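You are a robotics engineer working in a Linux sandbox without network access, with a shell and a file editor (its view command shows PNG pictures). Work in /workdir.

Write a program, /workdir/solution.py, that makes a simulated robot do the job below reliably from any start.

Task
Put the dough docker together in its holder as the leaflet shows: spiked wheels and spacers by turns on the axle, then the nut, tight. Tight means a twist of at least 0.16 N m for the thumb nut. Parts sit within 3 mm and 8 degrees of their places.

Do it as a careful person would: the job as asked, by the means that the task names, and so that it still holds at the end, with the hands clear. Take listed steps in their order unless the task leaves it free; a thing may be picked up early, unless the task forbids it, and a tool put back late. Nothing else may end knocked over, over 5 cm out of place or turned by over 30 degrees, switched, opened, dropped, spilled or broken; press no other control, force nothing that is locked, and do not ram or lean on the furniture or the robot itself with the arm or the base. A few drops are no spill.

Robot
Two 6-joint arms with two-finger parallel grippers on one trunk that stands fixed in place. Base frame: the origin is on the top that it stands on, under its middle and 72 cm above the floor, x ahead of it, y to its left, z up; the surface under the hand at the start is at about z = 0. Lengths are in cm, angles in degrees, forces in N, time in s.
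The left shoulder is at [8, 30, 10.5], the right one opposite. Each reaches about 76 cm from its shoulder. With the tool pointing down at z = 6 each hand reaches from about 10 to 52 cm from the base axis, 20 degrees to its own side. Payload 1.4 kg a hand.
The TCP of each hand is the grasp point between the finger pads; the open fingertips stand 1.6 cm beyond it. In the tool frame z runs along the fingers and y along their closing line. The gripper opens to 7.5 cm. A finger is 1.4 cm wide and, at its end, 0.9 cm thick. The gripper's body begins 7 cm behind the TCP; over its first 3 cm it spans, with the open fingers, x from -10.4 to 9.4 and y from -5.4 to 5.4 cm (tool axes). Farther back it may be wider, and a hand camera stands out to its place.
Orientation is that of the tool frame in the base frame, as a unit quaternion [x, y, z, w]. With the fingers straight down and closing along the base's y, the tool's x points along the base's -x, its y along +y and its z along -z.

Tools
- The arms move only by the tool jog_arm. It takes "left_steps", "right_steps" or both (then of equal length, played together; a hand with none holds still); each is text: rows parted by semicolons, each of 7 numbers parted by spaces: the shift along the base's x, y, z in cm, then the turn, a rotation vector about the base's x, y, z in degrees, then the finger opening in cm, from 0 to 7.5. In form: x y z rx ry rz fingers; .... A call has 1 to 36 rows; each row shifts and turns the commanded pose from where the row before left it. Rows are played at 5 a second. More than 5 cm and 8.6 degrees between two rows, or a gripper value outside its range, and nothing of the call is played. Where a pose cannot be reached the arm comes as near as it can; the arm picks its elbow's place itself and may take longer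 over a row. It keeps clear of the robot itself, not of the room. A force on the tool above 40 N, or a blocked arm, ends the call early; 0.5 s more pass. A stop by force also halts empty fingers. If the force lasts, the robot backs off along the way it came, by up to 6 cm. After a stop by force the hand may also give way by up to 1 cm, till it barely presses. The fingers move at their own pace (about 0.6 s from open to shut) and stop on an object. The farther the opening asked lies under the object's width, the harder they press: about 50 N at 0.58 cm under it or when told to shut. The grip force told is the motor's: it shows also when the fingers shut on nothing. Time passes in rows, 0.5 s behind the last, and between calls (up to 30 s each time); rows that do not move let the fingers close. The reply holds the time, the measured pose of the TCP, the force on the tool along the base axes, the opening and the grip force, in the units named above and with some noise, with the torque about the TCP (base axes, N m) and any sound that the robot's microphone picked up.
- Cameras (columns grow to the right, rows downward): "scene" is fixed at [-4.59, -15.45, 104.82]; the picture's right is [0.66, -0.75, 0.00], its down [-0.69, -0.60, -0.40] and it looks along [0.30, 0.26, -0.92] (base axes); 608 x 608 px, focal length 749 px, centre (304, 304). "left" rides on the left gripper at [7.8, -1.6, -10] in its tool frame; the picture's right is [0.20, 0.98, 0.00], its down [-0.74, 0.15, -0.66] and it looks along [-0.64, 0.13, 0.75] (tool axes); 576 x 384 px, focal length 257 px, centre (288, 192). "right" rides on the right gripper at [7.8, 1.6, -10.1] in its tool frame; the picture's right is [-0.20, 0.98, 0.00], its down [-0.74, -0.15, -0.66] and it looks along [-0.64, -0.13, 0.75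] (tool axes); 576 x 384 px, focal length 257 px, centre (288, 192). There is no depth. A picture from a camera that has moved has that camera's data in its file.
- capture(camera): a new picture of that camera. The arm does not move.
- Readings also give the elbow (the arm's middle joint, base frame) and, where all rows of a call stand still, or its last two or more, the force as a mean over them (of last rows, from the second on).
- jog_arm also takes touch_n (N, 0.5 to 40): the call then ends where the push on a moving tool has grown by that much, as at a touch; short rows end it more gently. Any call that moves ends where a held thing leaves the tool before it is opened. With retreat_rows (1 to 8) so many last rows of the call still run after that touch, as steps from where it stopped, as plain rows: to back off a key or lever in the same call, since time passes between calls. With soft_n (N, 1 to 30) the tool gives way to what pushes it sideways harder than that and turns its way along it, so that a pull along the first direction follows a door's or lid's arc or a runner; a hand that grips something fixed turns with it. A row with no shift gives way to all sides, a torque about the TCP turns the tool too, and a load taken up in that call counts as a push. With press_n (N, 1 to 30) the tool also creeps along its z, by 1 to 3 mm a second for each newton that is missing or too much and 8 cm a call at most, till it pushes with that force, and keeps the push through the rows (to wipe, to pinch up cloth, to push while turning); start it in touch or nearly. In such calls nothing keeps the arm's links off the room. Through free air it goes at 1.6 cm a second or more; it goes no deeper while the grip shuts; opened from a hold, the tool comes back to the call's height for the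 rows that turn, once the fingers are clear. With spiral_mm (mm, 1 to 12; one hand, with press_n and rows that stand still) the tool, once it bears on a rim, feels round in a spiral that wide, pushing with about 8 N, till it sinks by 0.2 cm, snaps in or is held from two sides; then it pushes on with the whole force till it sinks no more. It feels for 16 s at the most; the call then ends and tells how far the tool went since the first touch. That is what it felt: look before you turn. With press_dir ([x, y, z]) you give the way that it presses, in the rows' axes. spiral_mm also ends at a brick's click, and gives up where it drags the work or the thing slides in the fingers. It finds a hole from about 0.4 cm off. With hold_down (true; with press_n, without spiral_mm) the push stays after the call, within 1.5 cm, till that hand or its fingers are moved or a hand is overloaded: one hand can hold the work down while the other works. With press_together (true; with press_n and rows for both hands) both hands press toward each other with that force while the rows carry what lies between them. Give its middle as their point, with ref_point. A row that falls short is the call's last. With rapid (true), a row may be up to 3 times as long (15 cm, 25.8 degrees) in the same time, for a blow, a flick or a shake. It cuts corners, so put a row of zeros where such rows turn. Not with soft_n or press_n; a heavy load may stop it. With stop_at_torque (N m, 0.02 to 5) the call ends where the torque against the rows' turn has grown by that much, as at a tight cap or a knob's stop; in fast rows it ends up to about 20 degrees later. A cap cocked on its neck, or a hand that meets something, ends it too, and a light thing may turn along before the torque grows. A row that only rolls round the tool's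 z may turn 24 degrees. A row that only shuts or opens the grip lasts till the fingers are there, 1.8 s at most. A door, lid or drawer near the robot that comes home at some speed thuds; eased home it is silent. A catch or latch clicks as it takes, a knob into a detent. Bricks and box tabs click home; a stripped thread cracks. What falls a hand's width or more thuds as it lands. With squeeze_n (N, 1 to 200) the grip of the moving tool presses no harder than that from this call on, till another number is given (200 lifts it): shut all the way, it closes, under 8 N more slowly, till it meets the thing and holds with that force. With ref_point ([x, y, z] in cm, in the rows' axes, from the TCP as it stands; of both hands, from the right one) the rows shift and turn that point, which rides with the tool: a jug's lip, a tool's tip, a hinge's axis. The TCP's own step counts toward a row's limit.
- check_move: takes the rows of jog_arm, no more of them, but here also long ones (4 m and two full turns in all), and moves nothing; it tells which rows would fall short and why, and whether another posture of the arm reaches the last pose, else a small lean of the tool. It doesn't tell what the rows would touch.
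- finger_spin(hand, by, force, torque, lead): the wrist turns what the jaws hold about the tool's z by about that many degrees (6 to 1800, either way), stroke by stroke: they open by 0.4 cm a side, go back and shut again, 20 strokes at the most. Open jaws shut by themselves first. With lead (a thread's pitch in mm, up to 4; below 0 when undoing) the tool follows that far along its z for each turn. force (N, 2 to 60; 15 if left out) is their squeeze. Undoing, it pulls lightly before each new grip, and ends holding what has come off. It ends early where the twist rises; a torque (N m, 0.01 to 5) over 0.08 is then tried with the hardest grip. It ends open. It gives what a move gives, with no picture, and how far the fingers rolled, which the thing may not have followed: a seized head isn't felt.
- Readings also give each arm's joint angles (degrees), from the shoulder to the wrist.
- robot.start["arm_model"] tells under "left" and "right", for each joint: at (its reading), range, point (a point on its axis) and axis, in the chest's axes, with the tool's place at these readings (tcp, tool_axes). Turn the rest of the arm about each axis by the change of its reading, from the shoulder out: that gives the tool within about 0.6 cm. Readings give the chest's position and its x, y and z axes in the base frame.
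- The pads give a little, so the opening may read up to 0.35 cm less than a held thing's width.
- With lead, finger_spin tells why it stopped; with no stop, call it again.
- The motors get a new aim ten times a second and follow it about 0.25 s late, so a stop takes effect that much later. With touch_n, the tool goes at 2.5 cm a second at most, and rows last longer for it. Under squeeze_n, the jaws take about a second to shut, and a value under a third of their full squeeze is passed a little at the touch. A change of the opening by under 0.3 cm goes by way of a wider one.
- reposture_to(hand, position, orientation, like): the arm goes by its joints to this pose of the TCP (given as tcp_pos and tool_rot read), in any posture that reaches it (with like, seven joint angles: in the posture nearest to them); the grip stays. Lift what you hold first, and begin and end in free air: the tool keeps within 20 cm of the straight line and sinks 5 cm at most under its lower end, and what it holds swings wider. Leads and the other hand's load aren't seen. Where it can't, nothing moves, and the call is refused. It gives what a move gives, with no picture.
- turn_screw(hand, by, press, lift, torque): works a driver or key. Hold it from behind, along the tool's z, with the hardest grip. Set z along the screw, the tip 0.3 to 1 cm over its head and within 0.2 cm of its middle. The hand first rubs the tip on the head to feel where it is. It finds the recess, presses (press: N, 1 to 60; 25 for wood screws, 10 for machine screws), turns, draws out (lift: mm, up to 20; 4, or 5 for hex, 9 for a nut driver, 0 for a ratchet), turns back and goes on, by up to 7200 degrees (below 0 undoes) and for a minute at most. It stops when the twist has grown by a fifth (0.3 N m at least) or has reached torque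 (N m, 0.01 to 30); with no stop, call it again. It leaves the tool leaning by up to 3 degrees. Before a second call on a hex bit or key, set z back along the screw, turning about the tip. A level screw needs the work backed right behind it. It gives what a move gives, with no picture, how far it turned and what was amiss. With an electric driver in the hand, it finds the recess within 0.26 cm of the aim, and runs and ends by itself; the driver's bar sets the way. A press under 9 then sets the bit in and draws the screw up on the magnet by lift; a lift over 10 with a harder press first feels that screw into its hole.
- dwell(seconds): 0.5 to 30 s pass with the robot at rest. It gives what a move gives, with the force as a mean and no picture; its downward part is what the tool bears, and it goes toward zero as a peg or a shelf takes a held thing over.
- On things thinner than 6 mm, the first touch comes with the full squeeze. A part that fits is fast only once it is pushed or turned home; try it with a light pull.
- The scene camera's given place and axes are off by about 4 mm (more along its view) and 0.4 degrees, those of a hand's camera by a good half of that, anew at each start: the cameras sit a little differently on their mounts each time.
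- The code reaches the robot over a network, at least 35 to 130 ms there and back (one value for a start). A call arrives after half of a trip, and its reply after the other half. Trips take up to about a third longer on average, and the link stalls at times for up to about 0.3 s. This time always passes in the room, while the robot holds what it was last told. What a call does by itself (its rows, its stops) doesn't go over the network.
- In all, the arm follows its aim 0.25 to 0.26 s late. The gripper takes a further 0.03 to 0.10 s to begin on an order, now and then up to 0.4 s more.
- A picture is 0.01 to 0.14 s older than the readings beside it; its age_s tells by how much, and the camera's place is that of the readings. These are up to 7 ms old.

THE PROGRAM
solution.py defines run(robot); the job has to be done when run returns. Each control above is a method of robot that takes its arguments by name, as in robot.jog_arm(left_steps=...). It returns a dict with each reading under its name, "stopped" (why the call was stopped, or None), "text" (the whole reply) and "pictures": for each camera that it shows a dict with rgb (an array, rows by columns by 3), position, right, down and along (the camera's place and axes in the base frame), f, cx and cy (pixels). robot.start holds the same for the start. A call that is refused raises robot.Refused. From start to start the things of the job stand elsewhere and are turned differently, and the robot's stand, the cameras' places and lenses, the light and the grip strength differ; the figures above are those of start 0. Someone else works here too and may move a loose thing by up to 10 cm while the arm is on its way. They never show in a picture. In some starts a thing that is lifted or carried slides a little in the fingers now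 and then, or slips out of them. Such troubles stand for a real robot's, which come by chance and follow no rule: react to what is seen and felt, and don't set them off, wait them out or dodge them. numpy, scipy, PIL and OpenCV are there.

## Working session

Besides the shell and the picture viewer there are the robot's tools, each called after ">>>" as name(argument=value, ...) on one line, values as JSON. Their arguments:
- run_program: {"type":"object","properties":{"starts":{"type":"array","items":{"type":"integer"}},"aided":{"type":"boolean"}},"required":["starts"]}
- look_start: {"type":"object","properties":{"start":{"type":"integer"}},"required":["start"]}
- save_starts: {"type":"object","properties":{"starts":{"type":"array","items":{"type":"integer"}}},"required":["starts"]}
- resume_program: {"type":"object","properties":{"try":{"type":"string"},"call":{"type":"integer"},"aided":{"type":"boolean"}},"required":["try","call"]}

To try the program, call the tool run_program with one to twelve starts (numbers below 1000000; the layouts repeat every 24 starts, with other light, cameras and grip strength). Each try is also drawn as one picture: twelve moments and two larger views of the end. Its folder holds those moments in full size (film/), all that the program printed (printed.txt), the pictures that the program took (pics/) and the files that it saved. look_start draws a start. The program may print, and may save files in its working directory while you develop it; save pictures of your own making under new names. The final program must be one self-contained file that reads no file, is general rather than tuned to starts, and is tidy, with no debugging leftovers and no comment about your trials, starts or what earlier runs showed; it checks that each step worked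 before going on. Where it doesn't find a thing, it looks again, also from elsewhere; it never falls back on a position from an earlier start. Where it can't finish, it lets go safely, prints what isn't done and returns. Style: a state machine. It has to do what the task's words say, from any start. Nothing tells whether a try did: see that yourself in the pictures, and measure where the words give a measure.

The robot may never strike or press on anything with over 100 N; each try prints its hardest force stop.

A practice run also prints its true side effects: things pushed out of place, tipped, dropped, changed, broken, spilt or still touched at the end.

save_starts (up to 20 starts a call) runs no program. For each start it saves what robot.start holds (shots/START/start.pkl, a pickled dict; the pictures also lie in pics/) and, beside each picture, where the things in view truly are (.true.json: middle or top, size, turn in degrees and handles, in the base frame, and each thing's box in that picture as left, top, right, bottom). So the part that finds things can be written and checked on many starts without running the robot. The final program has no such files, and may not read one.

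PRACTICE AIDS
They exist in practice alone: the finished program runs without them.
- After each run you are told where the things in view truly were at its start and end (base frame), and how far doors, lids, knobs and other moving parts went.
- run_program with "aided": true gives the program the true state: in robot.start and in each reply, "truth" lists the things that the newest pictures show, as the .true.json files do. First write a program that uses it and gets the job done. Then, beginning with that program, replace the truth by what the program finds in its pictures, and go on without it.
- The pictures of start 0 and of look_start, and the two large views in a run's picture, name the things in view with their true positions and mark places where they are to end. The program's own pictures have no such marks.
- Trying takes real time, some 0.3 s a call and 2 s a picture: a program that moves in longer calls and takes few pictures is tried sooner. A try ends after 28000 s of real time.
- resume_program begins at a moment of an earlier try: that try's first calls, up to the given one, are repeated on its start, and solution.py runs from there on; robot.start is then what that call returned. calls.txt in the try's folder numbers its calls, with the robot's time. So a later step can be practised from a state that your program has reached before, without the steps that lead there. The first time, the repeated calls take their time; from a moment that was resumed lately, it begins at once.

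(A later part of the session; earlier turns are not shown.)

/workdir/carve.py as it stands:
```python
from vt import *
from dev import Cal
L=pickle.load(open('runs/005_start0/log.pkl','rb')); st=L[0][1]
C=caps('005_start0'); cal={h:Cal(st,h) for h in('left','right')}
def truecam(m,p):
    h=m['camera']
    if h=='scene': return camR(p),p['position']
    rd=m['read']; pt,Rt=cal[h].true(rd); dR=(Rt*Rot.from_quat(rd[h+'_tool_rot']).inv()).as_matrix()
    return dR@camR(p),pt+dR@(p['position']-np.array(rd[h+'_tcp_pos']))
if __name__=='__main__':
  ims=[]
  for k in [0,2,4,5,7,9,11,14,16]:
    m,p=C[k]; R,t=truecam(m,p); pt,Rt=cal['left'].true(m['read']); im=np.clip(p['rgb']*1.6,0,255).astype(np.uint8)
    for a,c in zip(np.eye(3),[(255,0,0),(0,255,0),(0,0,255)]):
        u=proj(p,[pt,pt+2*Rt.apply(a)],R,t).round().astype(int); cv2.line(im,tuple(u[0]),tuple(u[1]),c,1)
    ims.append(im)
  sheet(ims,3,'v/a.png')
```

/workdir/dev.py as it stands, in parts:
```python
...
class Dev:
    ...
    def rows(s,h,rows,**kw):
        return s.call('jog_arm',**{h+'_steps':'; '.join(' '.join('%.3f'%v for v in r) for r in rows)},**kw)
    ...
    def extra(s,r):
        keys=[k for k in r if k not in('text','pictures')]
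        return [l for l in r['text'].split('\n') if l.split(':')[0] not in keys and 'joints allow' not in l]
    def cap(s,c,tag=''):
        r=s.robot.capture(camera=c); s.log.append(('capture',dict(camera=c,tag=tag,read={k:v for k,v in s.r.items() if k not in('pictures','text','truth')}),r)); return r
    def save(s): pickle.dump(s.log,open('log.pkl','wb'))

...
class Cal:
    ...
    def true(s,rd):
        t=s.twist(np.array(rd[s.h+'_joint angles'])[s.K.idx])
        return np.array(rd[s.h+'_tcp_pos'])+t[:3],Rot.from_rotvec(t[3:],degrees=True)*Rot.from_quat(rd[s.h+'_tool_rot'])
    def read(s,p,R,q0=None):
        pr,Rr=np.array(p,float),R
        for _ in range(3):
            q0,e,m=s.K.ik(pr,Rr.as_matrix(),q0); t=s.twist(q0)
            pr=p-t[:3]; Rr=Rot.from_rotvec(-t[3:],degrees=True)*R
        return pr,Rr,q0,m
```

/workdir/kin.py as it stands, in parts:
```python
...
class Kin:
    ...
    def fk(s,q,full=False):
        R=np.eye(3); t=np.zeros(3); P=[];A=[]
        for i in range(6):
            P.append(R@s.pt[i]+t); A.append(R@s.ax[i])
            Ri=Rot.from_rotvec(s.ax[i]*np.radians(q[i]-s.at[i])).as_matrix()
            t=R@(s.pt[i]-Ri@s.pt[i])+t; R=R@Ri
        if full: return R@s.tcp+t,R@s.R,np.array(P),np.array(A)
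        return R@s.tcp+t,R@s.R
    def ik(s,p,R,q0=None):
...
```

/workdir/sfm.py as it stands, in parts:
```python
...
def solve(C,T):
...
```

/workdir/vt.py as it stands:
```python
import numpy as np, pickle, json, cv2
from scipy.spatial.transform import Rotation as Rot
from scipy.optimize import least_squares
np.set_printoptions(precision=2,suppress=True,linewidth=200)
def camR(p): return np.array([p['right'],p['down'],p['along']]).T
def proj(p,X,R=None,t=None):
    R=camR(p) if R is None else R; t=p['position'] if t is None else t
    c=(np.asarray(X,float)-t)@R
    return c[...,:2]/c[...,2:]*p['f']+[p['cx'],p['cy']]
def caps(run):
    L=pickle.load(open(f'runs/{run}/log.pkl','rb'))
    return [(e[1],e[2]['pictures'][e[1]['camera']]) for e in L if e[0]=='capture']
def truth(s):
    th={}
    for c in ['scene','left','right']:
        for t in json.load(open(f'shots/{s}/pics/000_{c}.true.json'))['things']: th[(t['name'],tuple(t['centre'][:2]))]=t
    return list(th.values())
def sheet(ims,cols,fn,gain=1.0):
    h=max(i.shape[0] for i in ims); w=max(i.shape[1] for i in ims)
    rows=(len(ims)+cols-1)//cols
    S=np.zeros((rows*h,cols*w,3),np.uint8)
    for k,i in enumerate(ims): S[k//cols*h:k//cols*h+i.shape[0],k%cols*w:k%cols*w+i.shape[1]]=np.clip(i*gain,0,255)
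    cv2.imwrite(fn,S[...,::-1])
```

View /workdir/v/a.png

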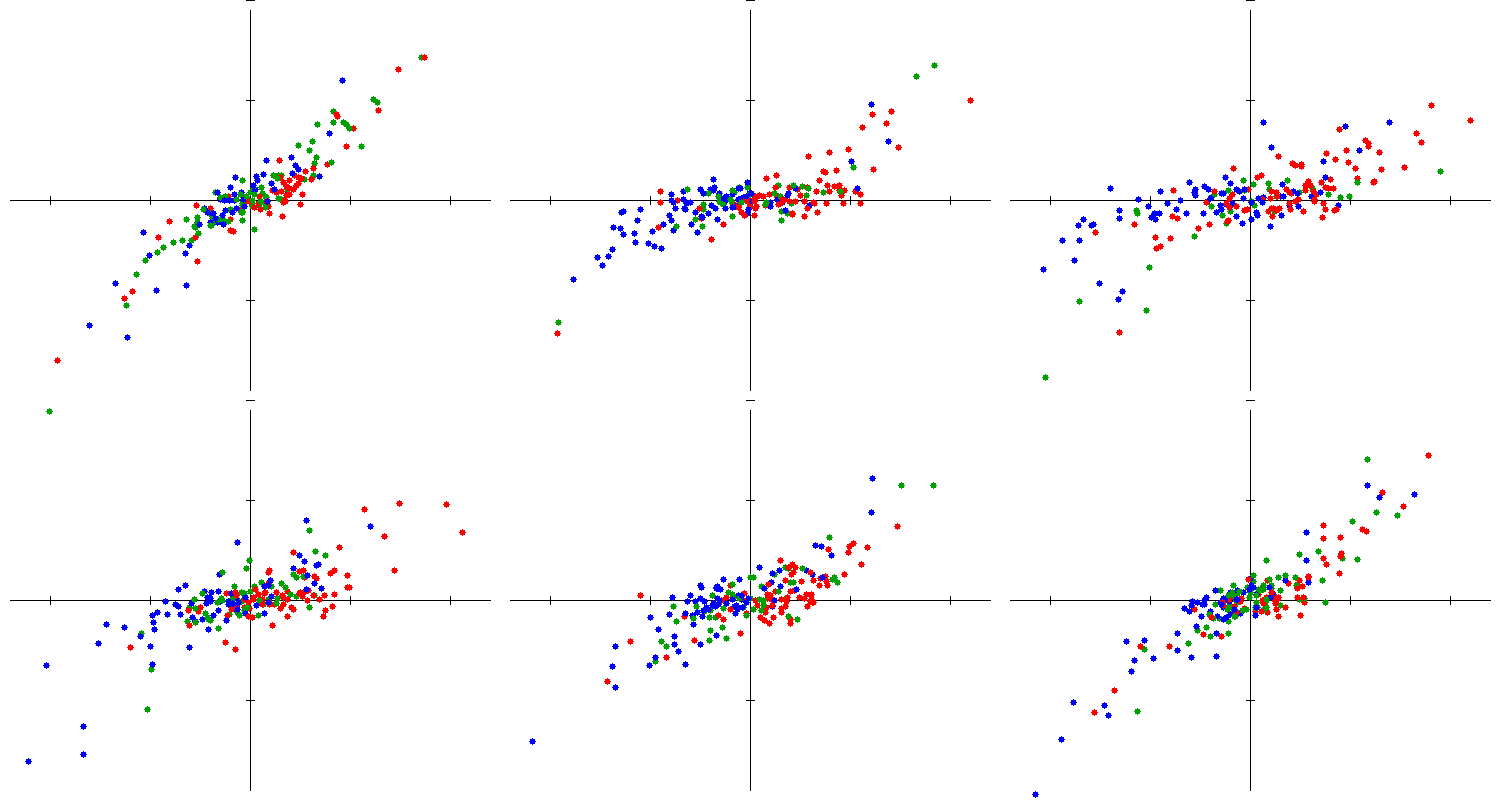

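>>> run_program(starts=[0])

```text
start 0: the program ran to its end; ended at 44 s after 41 calls; force stops 0; side effects: none; picture: runs/006_start0/film.png
truly, at the start (base frame, cm): spiked wheel middle [6.8, 14.6, 0.7], turned 77.0 degrees; spacer middle [18.0, -6.4, 0.6], turned 61.0 degrees; spiked wheel middle [18.6, 17.7, 0.7], turned 120.0 degrees; spacer middle [11.9, -4.0, 0.6], turned -147.0 degrees; spiked wheel middle [21.3, 8.5, 0.7], turned -12.0 degrees; spacer middle [23.5, -8.1, 0.6], turned 54.0 degrees; spiked wheel middle [33.3, 24.3, 0.7], turned -145.0 degrees; spacer middle [24.3, -13.3, 0.6], turned -151.0 degrees; spiked wheel middle [39.6, 14.8, 0.7], turned 154.0 degrees; thumb nut middle [31.0, -7.7, 0.9], turned -56.0 degrees; roof panel middle [38.0, -25.0, 4.9], turned -90.0 degrees; roof panel middle [42.5, -25.0, 4.9], turned -90.0 degrees; window gable middle [33.5, -25.0, 5.7], turned -90.0 degrees; door gable middle [29.0, -25.0, 5.7], turned -90.0 degrees; large panel holder middle [31.3, -25.0, 1.0], turned -90.0 degrees; gingerbread wall middle [24.5, -25.0, 3.3], turned -90.0 degrees
truly, at the end (base frame, cm): spiked wheel middle [6.8, 14.6, 0.7], turned 77.0 degrees; spacer middle [18.0, -6.4, 0.6], turned 61.0 degrees; spiked wheel middle [18.6, 17.7, 0.7], turned 120.0 degrees; spacer middle [11.9, -4.0, 0.6], turned -147.0 degrees; spiked wheel middle [21.3, 8.5, 0.7], turned -12.0 degrees; spacer middle [23.5, -8.1, 0.6], turned 54.0 degrees; spiked wheel middle [33.3, 24.3, 0.7], turned -145.0 degrees; spacer middle [24.3, -13.3, 0.6], turned -151.0 degrees; spiked wheel middle [39.6, 14.8, 0.7], turned 154.0 degrees; thumb nut middle [31.0, -7.7, 0.9], turned -56.0 degrees; docker frame middle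 [31.7, 2.0, 8.3], turned 0.0 degrees; leaflet middle [57.4, 4.9, 13.3], turned -90.0 degrees; window gable middle [33.5, -25.0, 5.7], turned -90.0 degrees; door gable middle [29.0, -25.0, 5.7], turned -90.0 degrees; gingerbread wall middle [24.5, -25.0, 3.3], turned -90.0 degrees; large panel holder middle [31.3, -25.0, 1.0], turned -90.0 degrees
```

```bash
cd /workdir; sed -i 's/005_start0/006_start0/g; s/\[0,2,4,5,7,9,11,14,16\]/[0,2,4,5,6,8,9,11,14]/' carve.py; python3 carve.py
```

```text
(no output)
```

View /workdir/v/a.png

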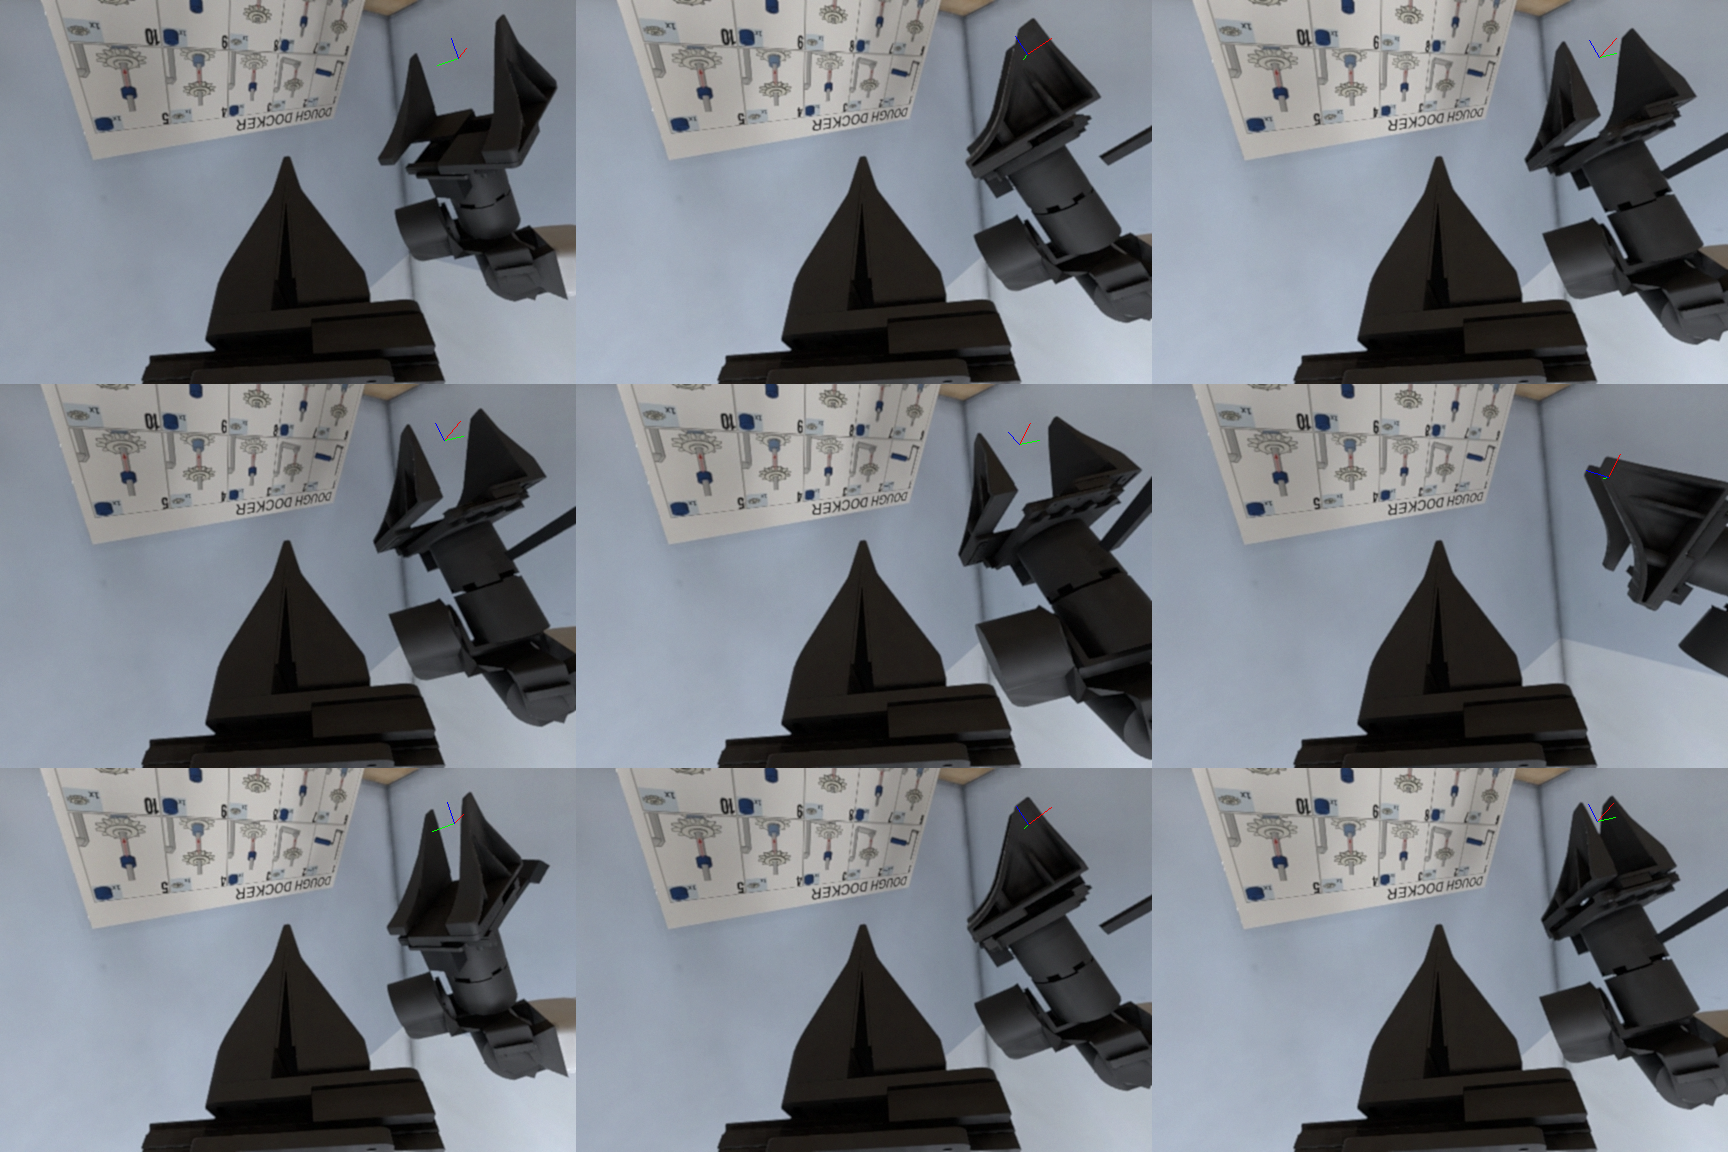

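```bash
cd /workdir; cat > carve2.py <<'EOF'
from carve import *
def rect(k,y,x0,x1,z0,z1,s):
    m,p=C[k]; R,t=truecam(m,p); pt,Rt=cal['left'].true(m['read'])
    zz,xx=np.mgrid[z0:z1:1/s,x0:x1:1/s]; X=pt+Rt.apply(np.c_[xx.ravel(),np.full(xx.size,y),zz.ravel()])
    u=(proj(p,X,R,t)-0.5).astype(np.float32).reshape(*xx.shape,2)
    im=cv2.remap(np.clip(255*(p['rgb']/140.)**0.7,0,255).astype(np.uint8),u[...,0],u[...,1],cv2.INTER_CUBIC)
    return grid(im,x0,x1,z0,z1,s)
def grid(im,x0,x1,z0,z1,s):
    o=im.copy()
    for x in range(x0,x1): cv2.line(o,(int((x-x0)*s),0),(int((x-x0)*s),9999),(255,0,0) if x==0 else (255,255,0)); 
    for z in range(z0,z1): cv2.line(o,(0,int((z-z0)*s)),(9999,int((z-z0)*s)),(255,0,0) if z==0 else (255,255,0)); 
    im=cv2.addWeighted(im,.65,o,.35,0)
    for x in range(x0,x1,2): cv2.putText(im,str(x),(int((x-x0)*s),12),0,.4,(255,0,0))
    for z in range(z0,z1,2): cv2.putText(im,str(z),(0,int((z-z0)*s)),0,.4,(255,0,0))
    return im
ims=[rect(11,-1.5,-14,6,-18,3,30)]
s=5
for ks in (range(9),range(9,18)):
    g=np.mgrid[-14:6:1/s,-9:9:1/s,-18:3:1/s]; P=g.reshape(3,-1).T; votes=np.zeros(len(P))
    for k in ks:
        m,p=C[k]; R,t=truecam(m,p); pt,Rt=cal['left'].true(m['read'])
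        u=proj(p,pt+Rt.apply(P),R,t).astype(int); ok=(u[:,0]>=0)&(u[:,0]<576)&(u[:,1]>=0)&(u[:,1]<384)
        br=cv2.erode((p['rgb'].max(2)>85).astype(np.uint8),np.ones((2,2)))
        votes[ok]+=br[u[ok,1],u[ok,0]]
    V=(votes<1).reshape(g.shape[1:])
    if ks[0]==0: ims.append(grid(cv2.cvtColor(cv2.resize((255-V.any(1).T*200).astype(np.uint8),None,fx=6,fy=6,interpolation=0),8),-14,6,-18,3,30))
    ims.append(grid(cv2.cvtColor(cv2.resize((255-V[:85].any(0).T*200).astype(np.uint8),None,fx=6,fy=6,interpolation=0),8),-9,9,-18,3,30))
    ims.append(grid(cv2.cvtColor(cv2.resize((255-V[:,:,45:].any(2).T*200).astype(np.uint8),None,fx=6,fy=6,interpolation=0),8),-14,6,-9,9,30))
sheet(ims,3,'v/a.png')
EOF
python3 carve2.py
```

```text
(no output)
```

View /workdir/v/a.png

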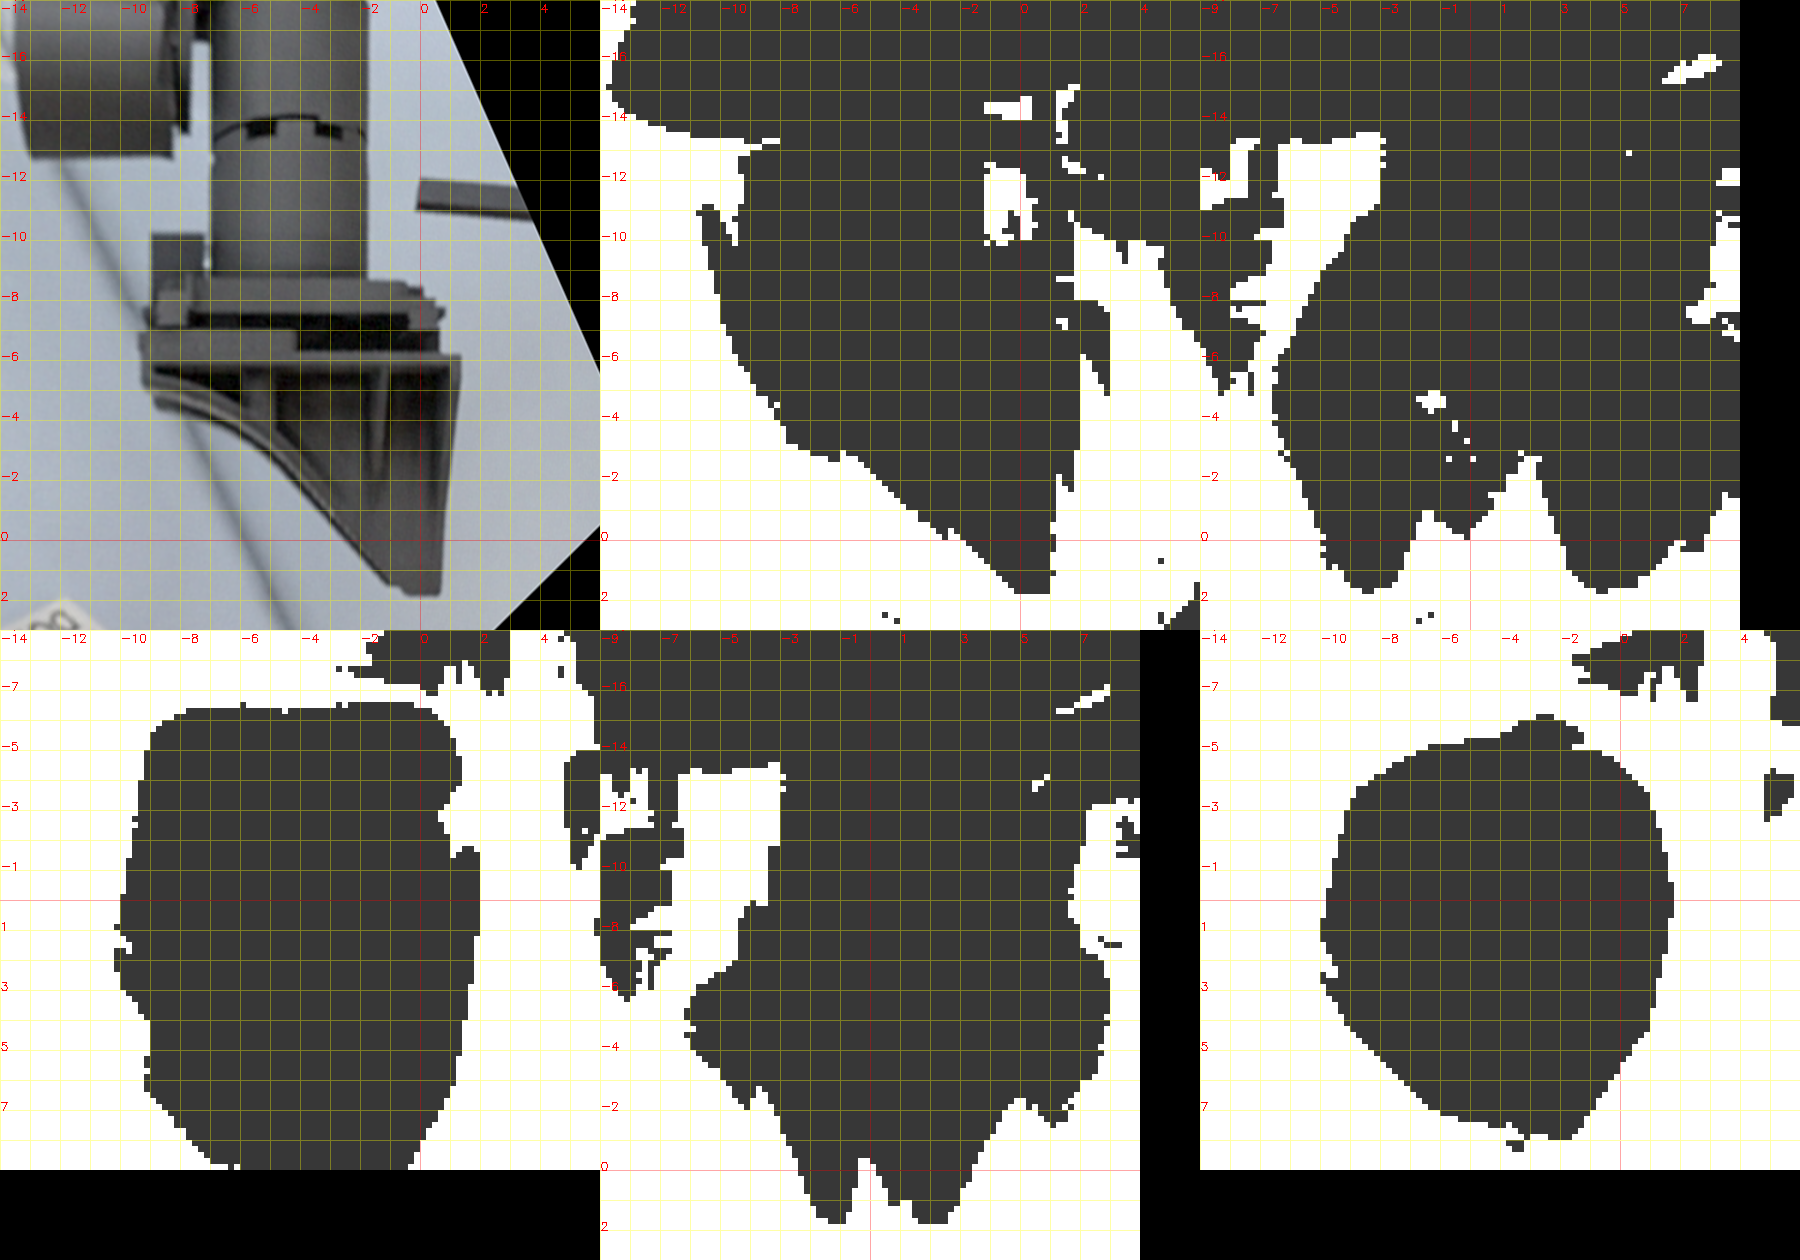

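```bash
cd /workdir; cat > fric.py <<'EOF'
from vt import *
from kin import Kin
L=pickle.load(open('runs/005_start0/log.pkl','rb')); st=L[0][1]; K=Kin(st['arm_model']['left'])
i0=[i for i,e in enumerate(L) if e[0]=='mark'][0]
r=L[i0-1][2]; p=np.array(r['left_tcp_pos']); R=Rot.from_quat(r['left_tool_rot']); Cq=[];Q=[];T=[];Q0=[]
for e in L[i0+1:]:
    for row in e[1]['left_steps'].split(';'):
        v=np.array(row.split(),float); p=p+v[:3]; R=Rot.from_rotvec(v[3:6],degrees=True)*R
    r=e[2]; q0=np.array(r['left_joint angles'])[K.idx]
    qc=K.ik(p,R.as_matrix(),q0)[0]; pp,RR,P,A=K.fk(q0,True)
    J=np.radians(np.cross(A,pp-P).T); e_=np.array(r['left_tcp_pos'])-pp-[.02,-.01,-.02]*np.array(-1)
    q=q0+J.T@np.linalg.solve(J@J.T+np.eye(3)*(.01/.03)**2*0.1,e_)
    Cq.append(qc);Q.append(q);Q0.append(q0); T.append(np.cross(A,(pp-P)/100)@r['left_wrist_force']+A@r['left_torque'])
Cq=np.array(Cq);Q=np.array(Q);T=np.array(T); U=Cq-Q
print('q-q0 sd',(Q-Q0).std(0))
for j in range(6):
    a=np.polyfit(U[:,j],T[:,j],1); print(j,'tau=%.3f u + %.3f'%tuple(a),'res in deg %.2f'%((T[:,j]-np.polyval(a,U[:,j])).std()/abs(a[0])),'u sd %.2f'%U[:,j].std(), 'u range',np.percentile(U[:,j],[2,98]))
S=np.full((800,1500,3),255,np.uint8)
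for j in range(6):
    ox,oy=j%3*500+250,j//3*400+200
    cv2.line(S,(ox-240,oy),(ox+240,oy),(0,0,0));cv2.line(S,(ox,oy-190),(ox,oy+190),(0,0,0))
    for k in range(-2,3): cv2.line(S,(ox+k*100,oy-4),(ox+k*100,oy+4),(0,0,0)); cv2.line(S,(ox-4,oy+k*100),(ox+4,oy+k*100),(0,0,0))
    x=Cq[1:,j]-Q[:-1,j]-U[:,j].mean(); y=Q[1:,j]-Q[:-1,j]; u0=U[:-1,j]-U[:,j].mean(); dc=np.diff(Cq[:,j])
    def mod(v): return v[3]*dc+(1-v[3])*(np.maximum(x-v[0]-v[1],0)+np.minimum(x-v[0]+v[1],0))*v[4]+v[2]*(x-v[0])
    o=least_squares(lambda v:mod(v)-y,[0,.5,0,0,1]); print(j,'bias,w,creep,pre,slope',o.x,'rms',o.fun.std().round(3))
    for a,b,c in zip(x,y,u0):
        if abs(a)<2.4: cv2.circle(S,(int(ox+100*a),int(oy-100*b)),3,(255,0,0) if c<-.15 else (0,0,255) if c>.15 else (0,160,0),-1)
cv2.imwrite('v/a.png',S)
EOF
python3 fric.py
```

```text
q-q0 sd [0.03 0.03 0.02 0.02 0.01 0.  ]
0 tau=-0.746 u + -0.183 res in deg 0.26 u sd 0.24 u range [-0.67  0.19]
1 tau=-0.016 u + 0.055 res in deg 28.63 u sd 0.46 u range [-2.02 -0.38]
2 tau=-1.084 u + 1.259 res in deg 0.83 u sd 0.38 u range [0.28 1.81]
3 tau=-0.356 u + -0.294 res in deg 1.94 u sd 0.40 u range [-1.44  0.01]
4 tau=-0.024 u + 0.005 res in deg 5.71 u sd 0.37 u range [-0.62  0.71]
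5 tau=-0.088 u + 0.015 res in deg 0.60 u sd 0.28 u range [-0.37  0.77]
0 bias,w,creep,pre,slope [-0.02  0.56  0.33  0.15  0.64] rms 0.109
1 bias,w,creep,pre,slope [0.01 0.65 0.1  0.02 0.76] rms 0.106
2 bias,w,creep,pre,slope [-0.04  0.62  0.16  0.08  0.88] rms 0.155
3 bias,w,creep,pre,slope [-0.    0.54  0.11  0.06  0.65] rms 0.099
4 bias,w,creep,pre,slope [-0.01  0.62  0.13  0.16  0.72] rms 0.112
5 bias,w,creep,pre,slope [-0.03  0.54  0.21  0.11  0.74] rms 0.111
```

```bash
cd /workdir; cat >> fric.py <<'EOF'
S=np.full((1200,1600,3),255,np.uint8)
for j in range(6):
    oy=j*200+100; cv2.line(S,(0,oy),(1600,oy),(200,200,200))
    N=100; t=np.arange(N)*16
    for y,c in [(Cq[:N,j]-Cq[:,j].mean(),(0,0,255)),(Q[:N,j]-Q[:,j].mean(),(255,0,0)),(-(T[:N,j])/T[:,j].std()*.3,(0,180,0))]:
        cv2.polylines(S,[np.c_[t,oy-50*y].astype(np.int32)],False,c,1,cv2.LINE_AA)
cv2.imwrite('v/a.png',S)
print(T.std(0)); print(np.corrcoef(np.c_[U,T].T)[:6,6:])
EOF
python3 fric.py | tail -7
```

```text
[0.27 0.47 0.99 0.71 0.13 0.06]
[[-0.67 -0.02 -0.01 -0.01  0.65 -0.42]
 [-0.04 -0.02  0.33  0.49  0.09 -0.17]
 [-0.05 -0.56 -0.42 -0.31  0.02 -0.03]
 [ 0.06 -0.03 -0.13 -0.2  -0.11  0.13]
 [-0.13 -0.18 -0.17 -0.16 -0.07 -0.04]
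 [-0.02 -0.01 -0.01 -0.    0.09 -0.43]]
```

View /workdir/v/a.png

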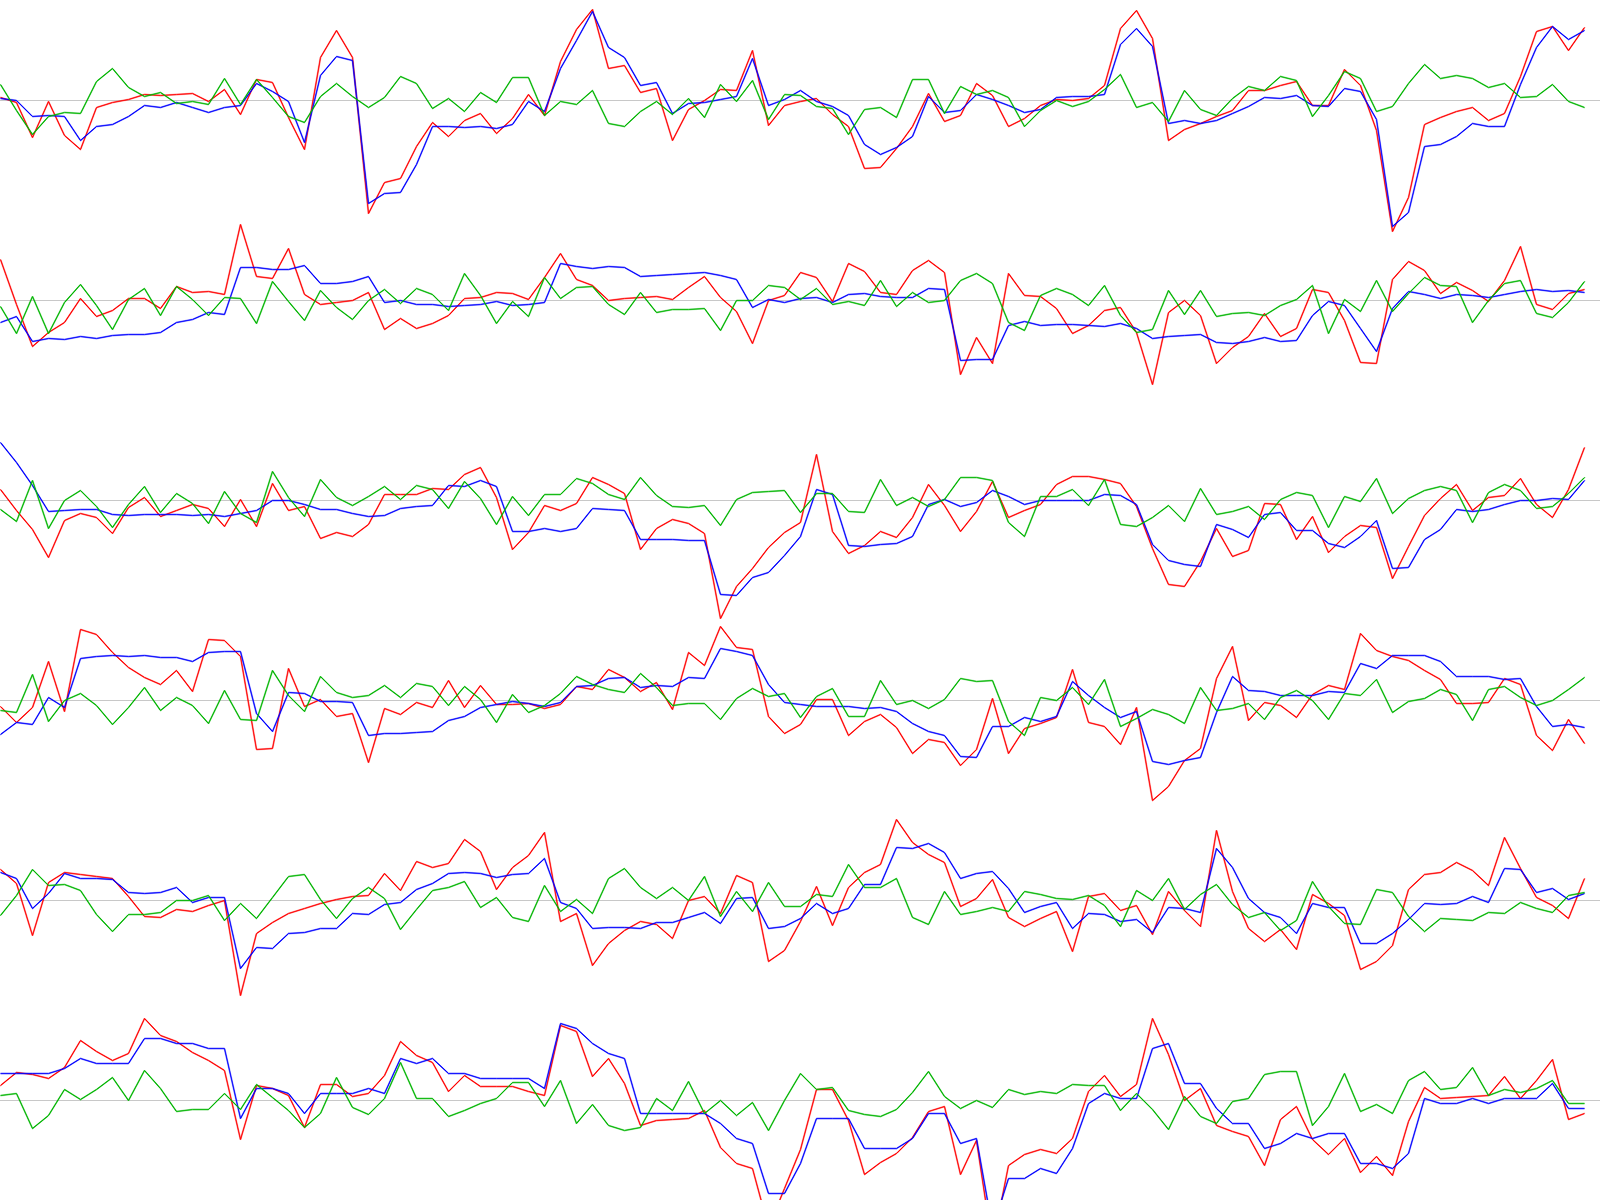

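```bash
cd /workdir; cat >> dev.py <<'EOF'

PLAY=np.array([.35,.65,.6,.55,.5,.4])
class Arm:
    def __init__(s,d,h):
        s.d=d; s.h=h; s.cal=Cal(d.robot.start if 'arm_model' in d.robot.start else pickle.load(open('/workdir/shots/0/start.pkl','rb')),h); s.K=s.cal.K; s.u=np.zeros(6); s.g=d.g[h]; s.sync()
    def sync(s):
        r=s.d.r; q0=np.array(r[s.h+'_joint angles'])[s.K.idx]; pp,RR,P,A=s.K.fk(q0,True)
        J=np.radians(np.cross(A,pp-P).T); e=np.array(r[s.h+'_tcp_pos'])-pp
        s.q=q0+J.T@np.linalg.solve(J@J.T+np.eye(3)*0.01,e)
    def true(s): return s.cal.true(s.d.r)
    def play(s,qs,free=True,still=0,**kw):
        c=s.q+s.u; p0,R0=s.K.fk(c); rows=[]
        for q in qs:
            p,R=s.K.fk(q); rows.append([*(p-p0),*Rot.from_matrix(R@R0.T).as_rotvec(degrees=True),s.g]); p0,R0=p,R
        rows+=[[0]*6+[s.g]]*still
        r=s.d.rows(s.h,rows,**kw); s.sync(); s.u=qs[-1]-s.q
        if r['stopped'] or s.d.extra(r): print('   !!',r['stopped'],s.d.extra(r))
        if r['stopped']: s.u=np.zeros(6)
        if free: s.u=np.clip(s.u,-1.3*PLAY,1.3*PLAY)
        return r
    def go(s,p,R,g=None,step=2.0,free=True,**kw):
        if g is not None: s.g=g
        p0,R0=s.true(); d=np.array(p)-p0; w=(R*R0.inv()).as_rotvec()
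        n=int(max(2,np.ceil(np.linalg.norm(d)/step),np.ceil(np.degrees(np.linalg.norm(w))/5)))+1
        qs=[];q=s.q;u=s.u.copy()
        for k in range(1,n+1):
            f=0.5-0.5*np.cos(np.pi*k/n)
            qn,m=s.cal.read(p0+f*d,Rot.from_rotvec(f*w)*R0,q)[2:]
            if m.min()<0.5: print('   limit',m)
            u=np.clip(u+3*(qn-q),-PLAY,PLAY); q=qn; qs.append(q+u)
        while len(qs)>34: s.play(qs[:30],free); qs=qs[30:]
        return s.play(qs,free,**kw)
    def err(s,p,R):
        p0,R0=s.true(); return p0-p,(R0*R.inv()).as_rotvec(degrees=True)
    def nudge(s,p,R,free=True,**kw):
        qt=s.cal.read(np.array(p,float),R,s.q)[2]
        _,_,P,A=s.K.fk(s.q,True); pp=s.K.fk(s.q)[0]
        J=np.vstack([np.radians(np.cross(A,pp-P).T)*np.array([[1/.03],[1/.03],[1/.08]]),A.T/.8])
        dq=np.linalg.solve(J.T@J+np.eye(6)/.3**2*0.3,J.T@J@(qt-s.q))
        u=np.clip(s.u+5*dq,-PLAY,PLAY)
        c0=s.q+s.u; c=s.q+dq+u
        return s.play([c0+(c-c0)*f for f in (.5,1)],free,**kw)
    def settle(s,p,R,tol=.06,n=8):
        es=[]
        for k in range(n):
            e,w=s.err(p,R); es.append(np.hypot(e[0],e[1]))
            if np.hypot(e[0],e[1])<tol and abs(e[2])<2*tol: break
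            s.nudge(p,R)
        print('settle',np.array(es),*s.err(p,R))
    def grip(s,g,**kw):
        s.g=g; r=s.play([s.q+s.u],still=kw.pop('still',1),**kw); print('grip',g,r[s.h+'_grip_width'],r[s.h+'_grasp_force'],r['time']); return r
def ori2(az,tilt=20): return Rot.from_euler('z',az,degrees=True)*Rot.from_euler('y',-tilt,degrees=True)*D
def fwd(az): return np.array([np.cos(np.radians(az)),np.sin(np.radians(az)),0])
EOF
cat > solution.py <<'EOF'
import sys; sys.path.insert(0,'/workdir')
from dev import *
def run(robot):
    sys.stdout=open('out.txt','w',buffering=1)
    d=Dev(robot); L=Arm(d,'left')
    c=np.array([33.3,24.3,0])
    try:
      for az,sq in [(-25+15,20),(-25,20),(-25+7,20),(-25+15,200)]:
        R=ori2(az); p=c-0.3*fwd(az)+[0,0,1.95]
        L.go(p+[0,0,5],R,7.5); L.settle(p+[0,0,5],R); d.cap('left')
        L.go(p,R,step=1); L.settle(p,R); d.cap('left')
        L.grip(0,squeeze_n=sq,still=3); print(*L.err(p,R)); d.cap('left')
        L.go(p+[0,0,3],R); r=d.cap('left'); print(d.r['left_grip_width'],[t for t in r['truth'] if np.hypot(*(np.array(t['centre'])-c)[:2])<3])
        L.go(p,R,step=1); L.settle(p,R); L.grip(7.5,still=3)
        r=d.cap('left'); t=[t for t in r['truth'] if np.hypot(*(np.array(t['centre'])-c)[:2])<3]; print(t)
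        L.go(p+[0,0,5],R)
    finally: d.save()
EOF
```

```text
(no output)
```

>>> run_program(starts=[0], aided=true)

```text
start 0: the program ran to its end; ended at 70 s after 68 calls; force stops 0; side effects: none; picture: runs/007_start0/film.png
truly, at the start (base frame, cm): spiked wheel middle [6.8, 14.6, 0.7], turned 77.0 degrees; spacer middle [18.0, -6.4, 0.6], turned 61.0 degrees; spiked wheel middle [18.6, 17.7, 0.7], turned 120.0 degrees; spacer middle [11.9, -4.0, 0.6], turned -147.0 degrees; spiked wheel middle [21.3, 8.5, 0.7], turned -12.0 degrees; spacer middle [23.5, -8.1, 0.6], turned 54.0 degrees; spiked wheel middle [33.3, 24.3, 0.7], turned -145.0 degrees; spacer middle [24.3, -13.3, 0.6], turned -151.0 degrees; spiked wheel middle [39.6, 14.8, 0.7], turned 154.0 degrees; thumb nut middle [31.0, -7.7, 0.9], turned -56.0 degrees; roof panel middle [38.0, -25.0, 4.9], turned -90.0 degrees; roof panel middle [42.5, -25.0, 4.9], turned -90.0 degrees; window gable middle [33.5, -25.0, 5.7], turned -90.0 degrees; door gable middle [29.0, -25.0, 5.7], turned -90.0 degrees; large panel holder middle [31.3, -25.0, 1.0], turned -90.0 degrees; gingerbread wall middle [24.5, -25.0, 3.3], turned -90.0 degrees
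truly, at the end (base frame, cm): spiked wheel middle [6.8, 14.6, 0.7], turned 77.0 degrees; spacer middle [18.0, -6.4, 0.6], turned 61.0 degrees; spiked wheel middle [18.6, 17.7, 0.7], turned 120.0 degrees; spacer middle [11.9, -4.0, 0.6], turned -147.0 degrees; spiked wheel middle [21.3, 8.5, 0.7], turned -12.0 degrees; spacer middle [23.5, -8.1, 0.6], turned 54.0 degrees; spiked wheel middle [33.2, 24.5, 0.7], turned -145.0 degrees; spacer middle [24.3, -13.3, 0.6], turned -151.0 degrees; spiked wheel middle [39.6, 14.8, 0.7], turned 154.0 degrees; thumb nut middle [31.0, -7.7, 0.9], turned -56.0 degrees; roof panel middle [38.0, -25.0, 4.9], turned -90.0 degrees; roof panel middle [42.5, -25.0, 4.9], turned -90.0 degrees; window gable middle [33.5, -25.0, 5.7], turned -90.0 degrees; door gable middle [29.0, -25.0, 5.7], turned -90.0 degrees; large panel holder middle [31.3, -25.0, 1.0], turned -90.0 degrees; gingerbread wall middle [24.5, -25.0, 3.3], turned -90.0 degrees
```

```bash
cd /workdir; cut -c1-260 runs/007_start0/out.txt | sed "s/'size.*'yaw'/yaw/"; python3 -c "
from vt import *
C=caps('007_start0')
ims=[cv2.resize(C[k][1]['rgb'][90:290,170:420],None,fx=2,fy=2,interpolation=2) for k in [1,2,3,6,7,8,11,12,13]]
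sheet(ims,3,'v/a.png',1.5)"
```

```text
settle [0.11 0.11 0.16 0.06] [ 0.04  0.04 -0.03] [ 0.08 -0.04  0.03]
settle [0.16 0.11 0.24 0.26 0.02] [ 0.01  0.01 -0.01] [-0.06 -0.04  0.12]
grip 0 5.55 17.0 13.7
[0.09 0.02 0.08] [-0.1  -0.26  0.23]
5.55 [{'name': 'spiked wheel', 'centre': [33.1, 24.5, 3.5], yaw: -145.0, 'tilt': 1, 'foot_top_z': [2.8, 4.2]}]
settle [0.06 0.08 0.06 0.04] [0.04 0.01 0.04] [-0.02  0.07  0.  ]
grip 7.5 7.5 0.1 21.3
[{'name': 'spiked wheel', 'centre': [33.3, 24.5, 0.7], yaw: -145.0, 'tilt': 0, 'foot_top_z': [0.0, 1.4]}]
settle [0.13 0.07 0.11 0.07 0.04] [-0.02  0.04  0.02] [-0.03  0.1  -0.08]
settle [0.04] [-0.01 -0.04  0.04] [-0.05  0.09  0.03]
grip 0 5.72 18.4 33.2
[-0.04  0.   -0.16] [0.12 0.38 0.04]
5.72 [{'name': 'spiked wheel', 'centre': [33.5, 24.5, 3.9], yaw: -145.0, 'tilt': 1, 'foot_top_z': [3.2, 4.7]}]
settle [0.06] [-0.05 -0.03  0.  ] [0.04 0.06 0.05]
grip 7.5 7.52 0.0 38.2
[{'name': 'spiked wheel', 'centre': [33.3, 24.6, 0.7], yaw: -145.0, 'tilt': 0, 'foot_top_z': [0.0, 1.4]}]
settle [0.17 0.02] [0.02 0.01 0.05] [-0.05 -0.11 -0.15]
settle [0.07 0.09 0.03] [-0.03 -0.   -0.02] [ 0.14 -0.16  0.01]
grip 0 5.65 17.8 48.8
[-0.05 -0.12 -0.04] [ 0.05 -0.15 -0.12]
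5.65 [{'name': 'spiked wheel', 'centre': [33.5, 24.4, 3.8], yaw: -145.0, 'tilt': 0, 'foot_top_z': [3.1, 4.5]}]
settle [0.15 0.07 0.02] [ 0.02  0.01 -0.03] [ 0.04 -0.03  0.1 ]
grip 7.5 7.47 0.0 55.6
[{'name': 'spiked wheel', 'centre': [33.3, 24.6, 0.7], yaw: -145.0, 'tilt': 0, 'foot_top_z': [0.0, 1.4]}]
settle [0.03] [-0.01 -0.03  0.04] [ 0.16 -0.05  0.16]
settle [0.04 0.03] [ 0.02  0.03 -0.05] [-0.12 -0.03 -0.13]
grip 0 5.47 49.8 63.3
[-0.01  0.   -0.11] [-0.12  0.19 -0.02]
5.47 [{'name': 'spiked wheel', 'centre': [33.5, 24.4, 3.9], yaw: -145.0, 'tilt': 0, 'foot_top_z': [3.2, 4.6]}]
settle [0.06] [-0.01  0.05 -0.  ] [0.1  0.17 0.02]
grip 7.5 7.49 0.2 68.2
[{'name': 'spiked wheel', 'centre': [33.2, 24.5, 0.7], yaw: -145.0, 'tilt': 0, 'foot_top_z': [0.0, 1.4]}]
```

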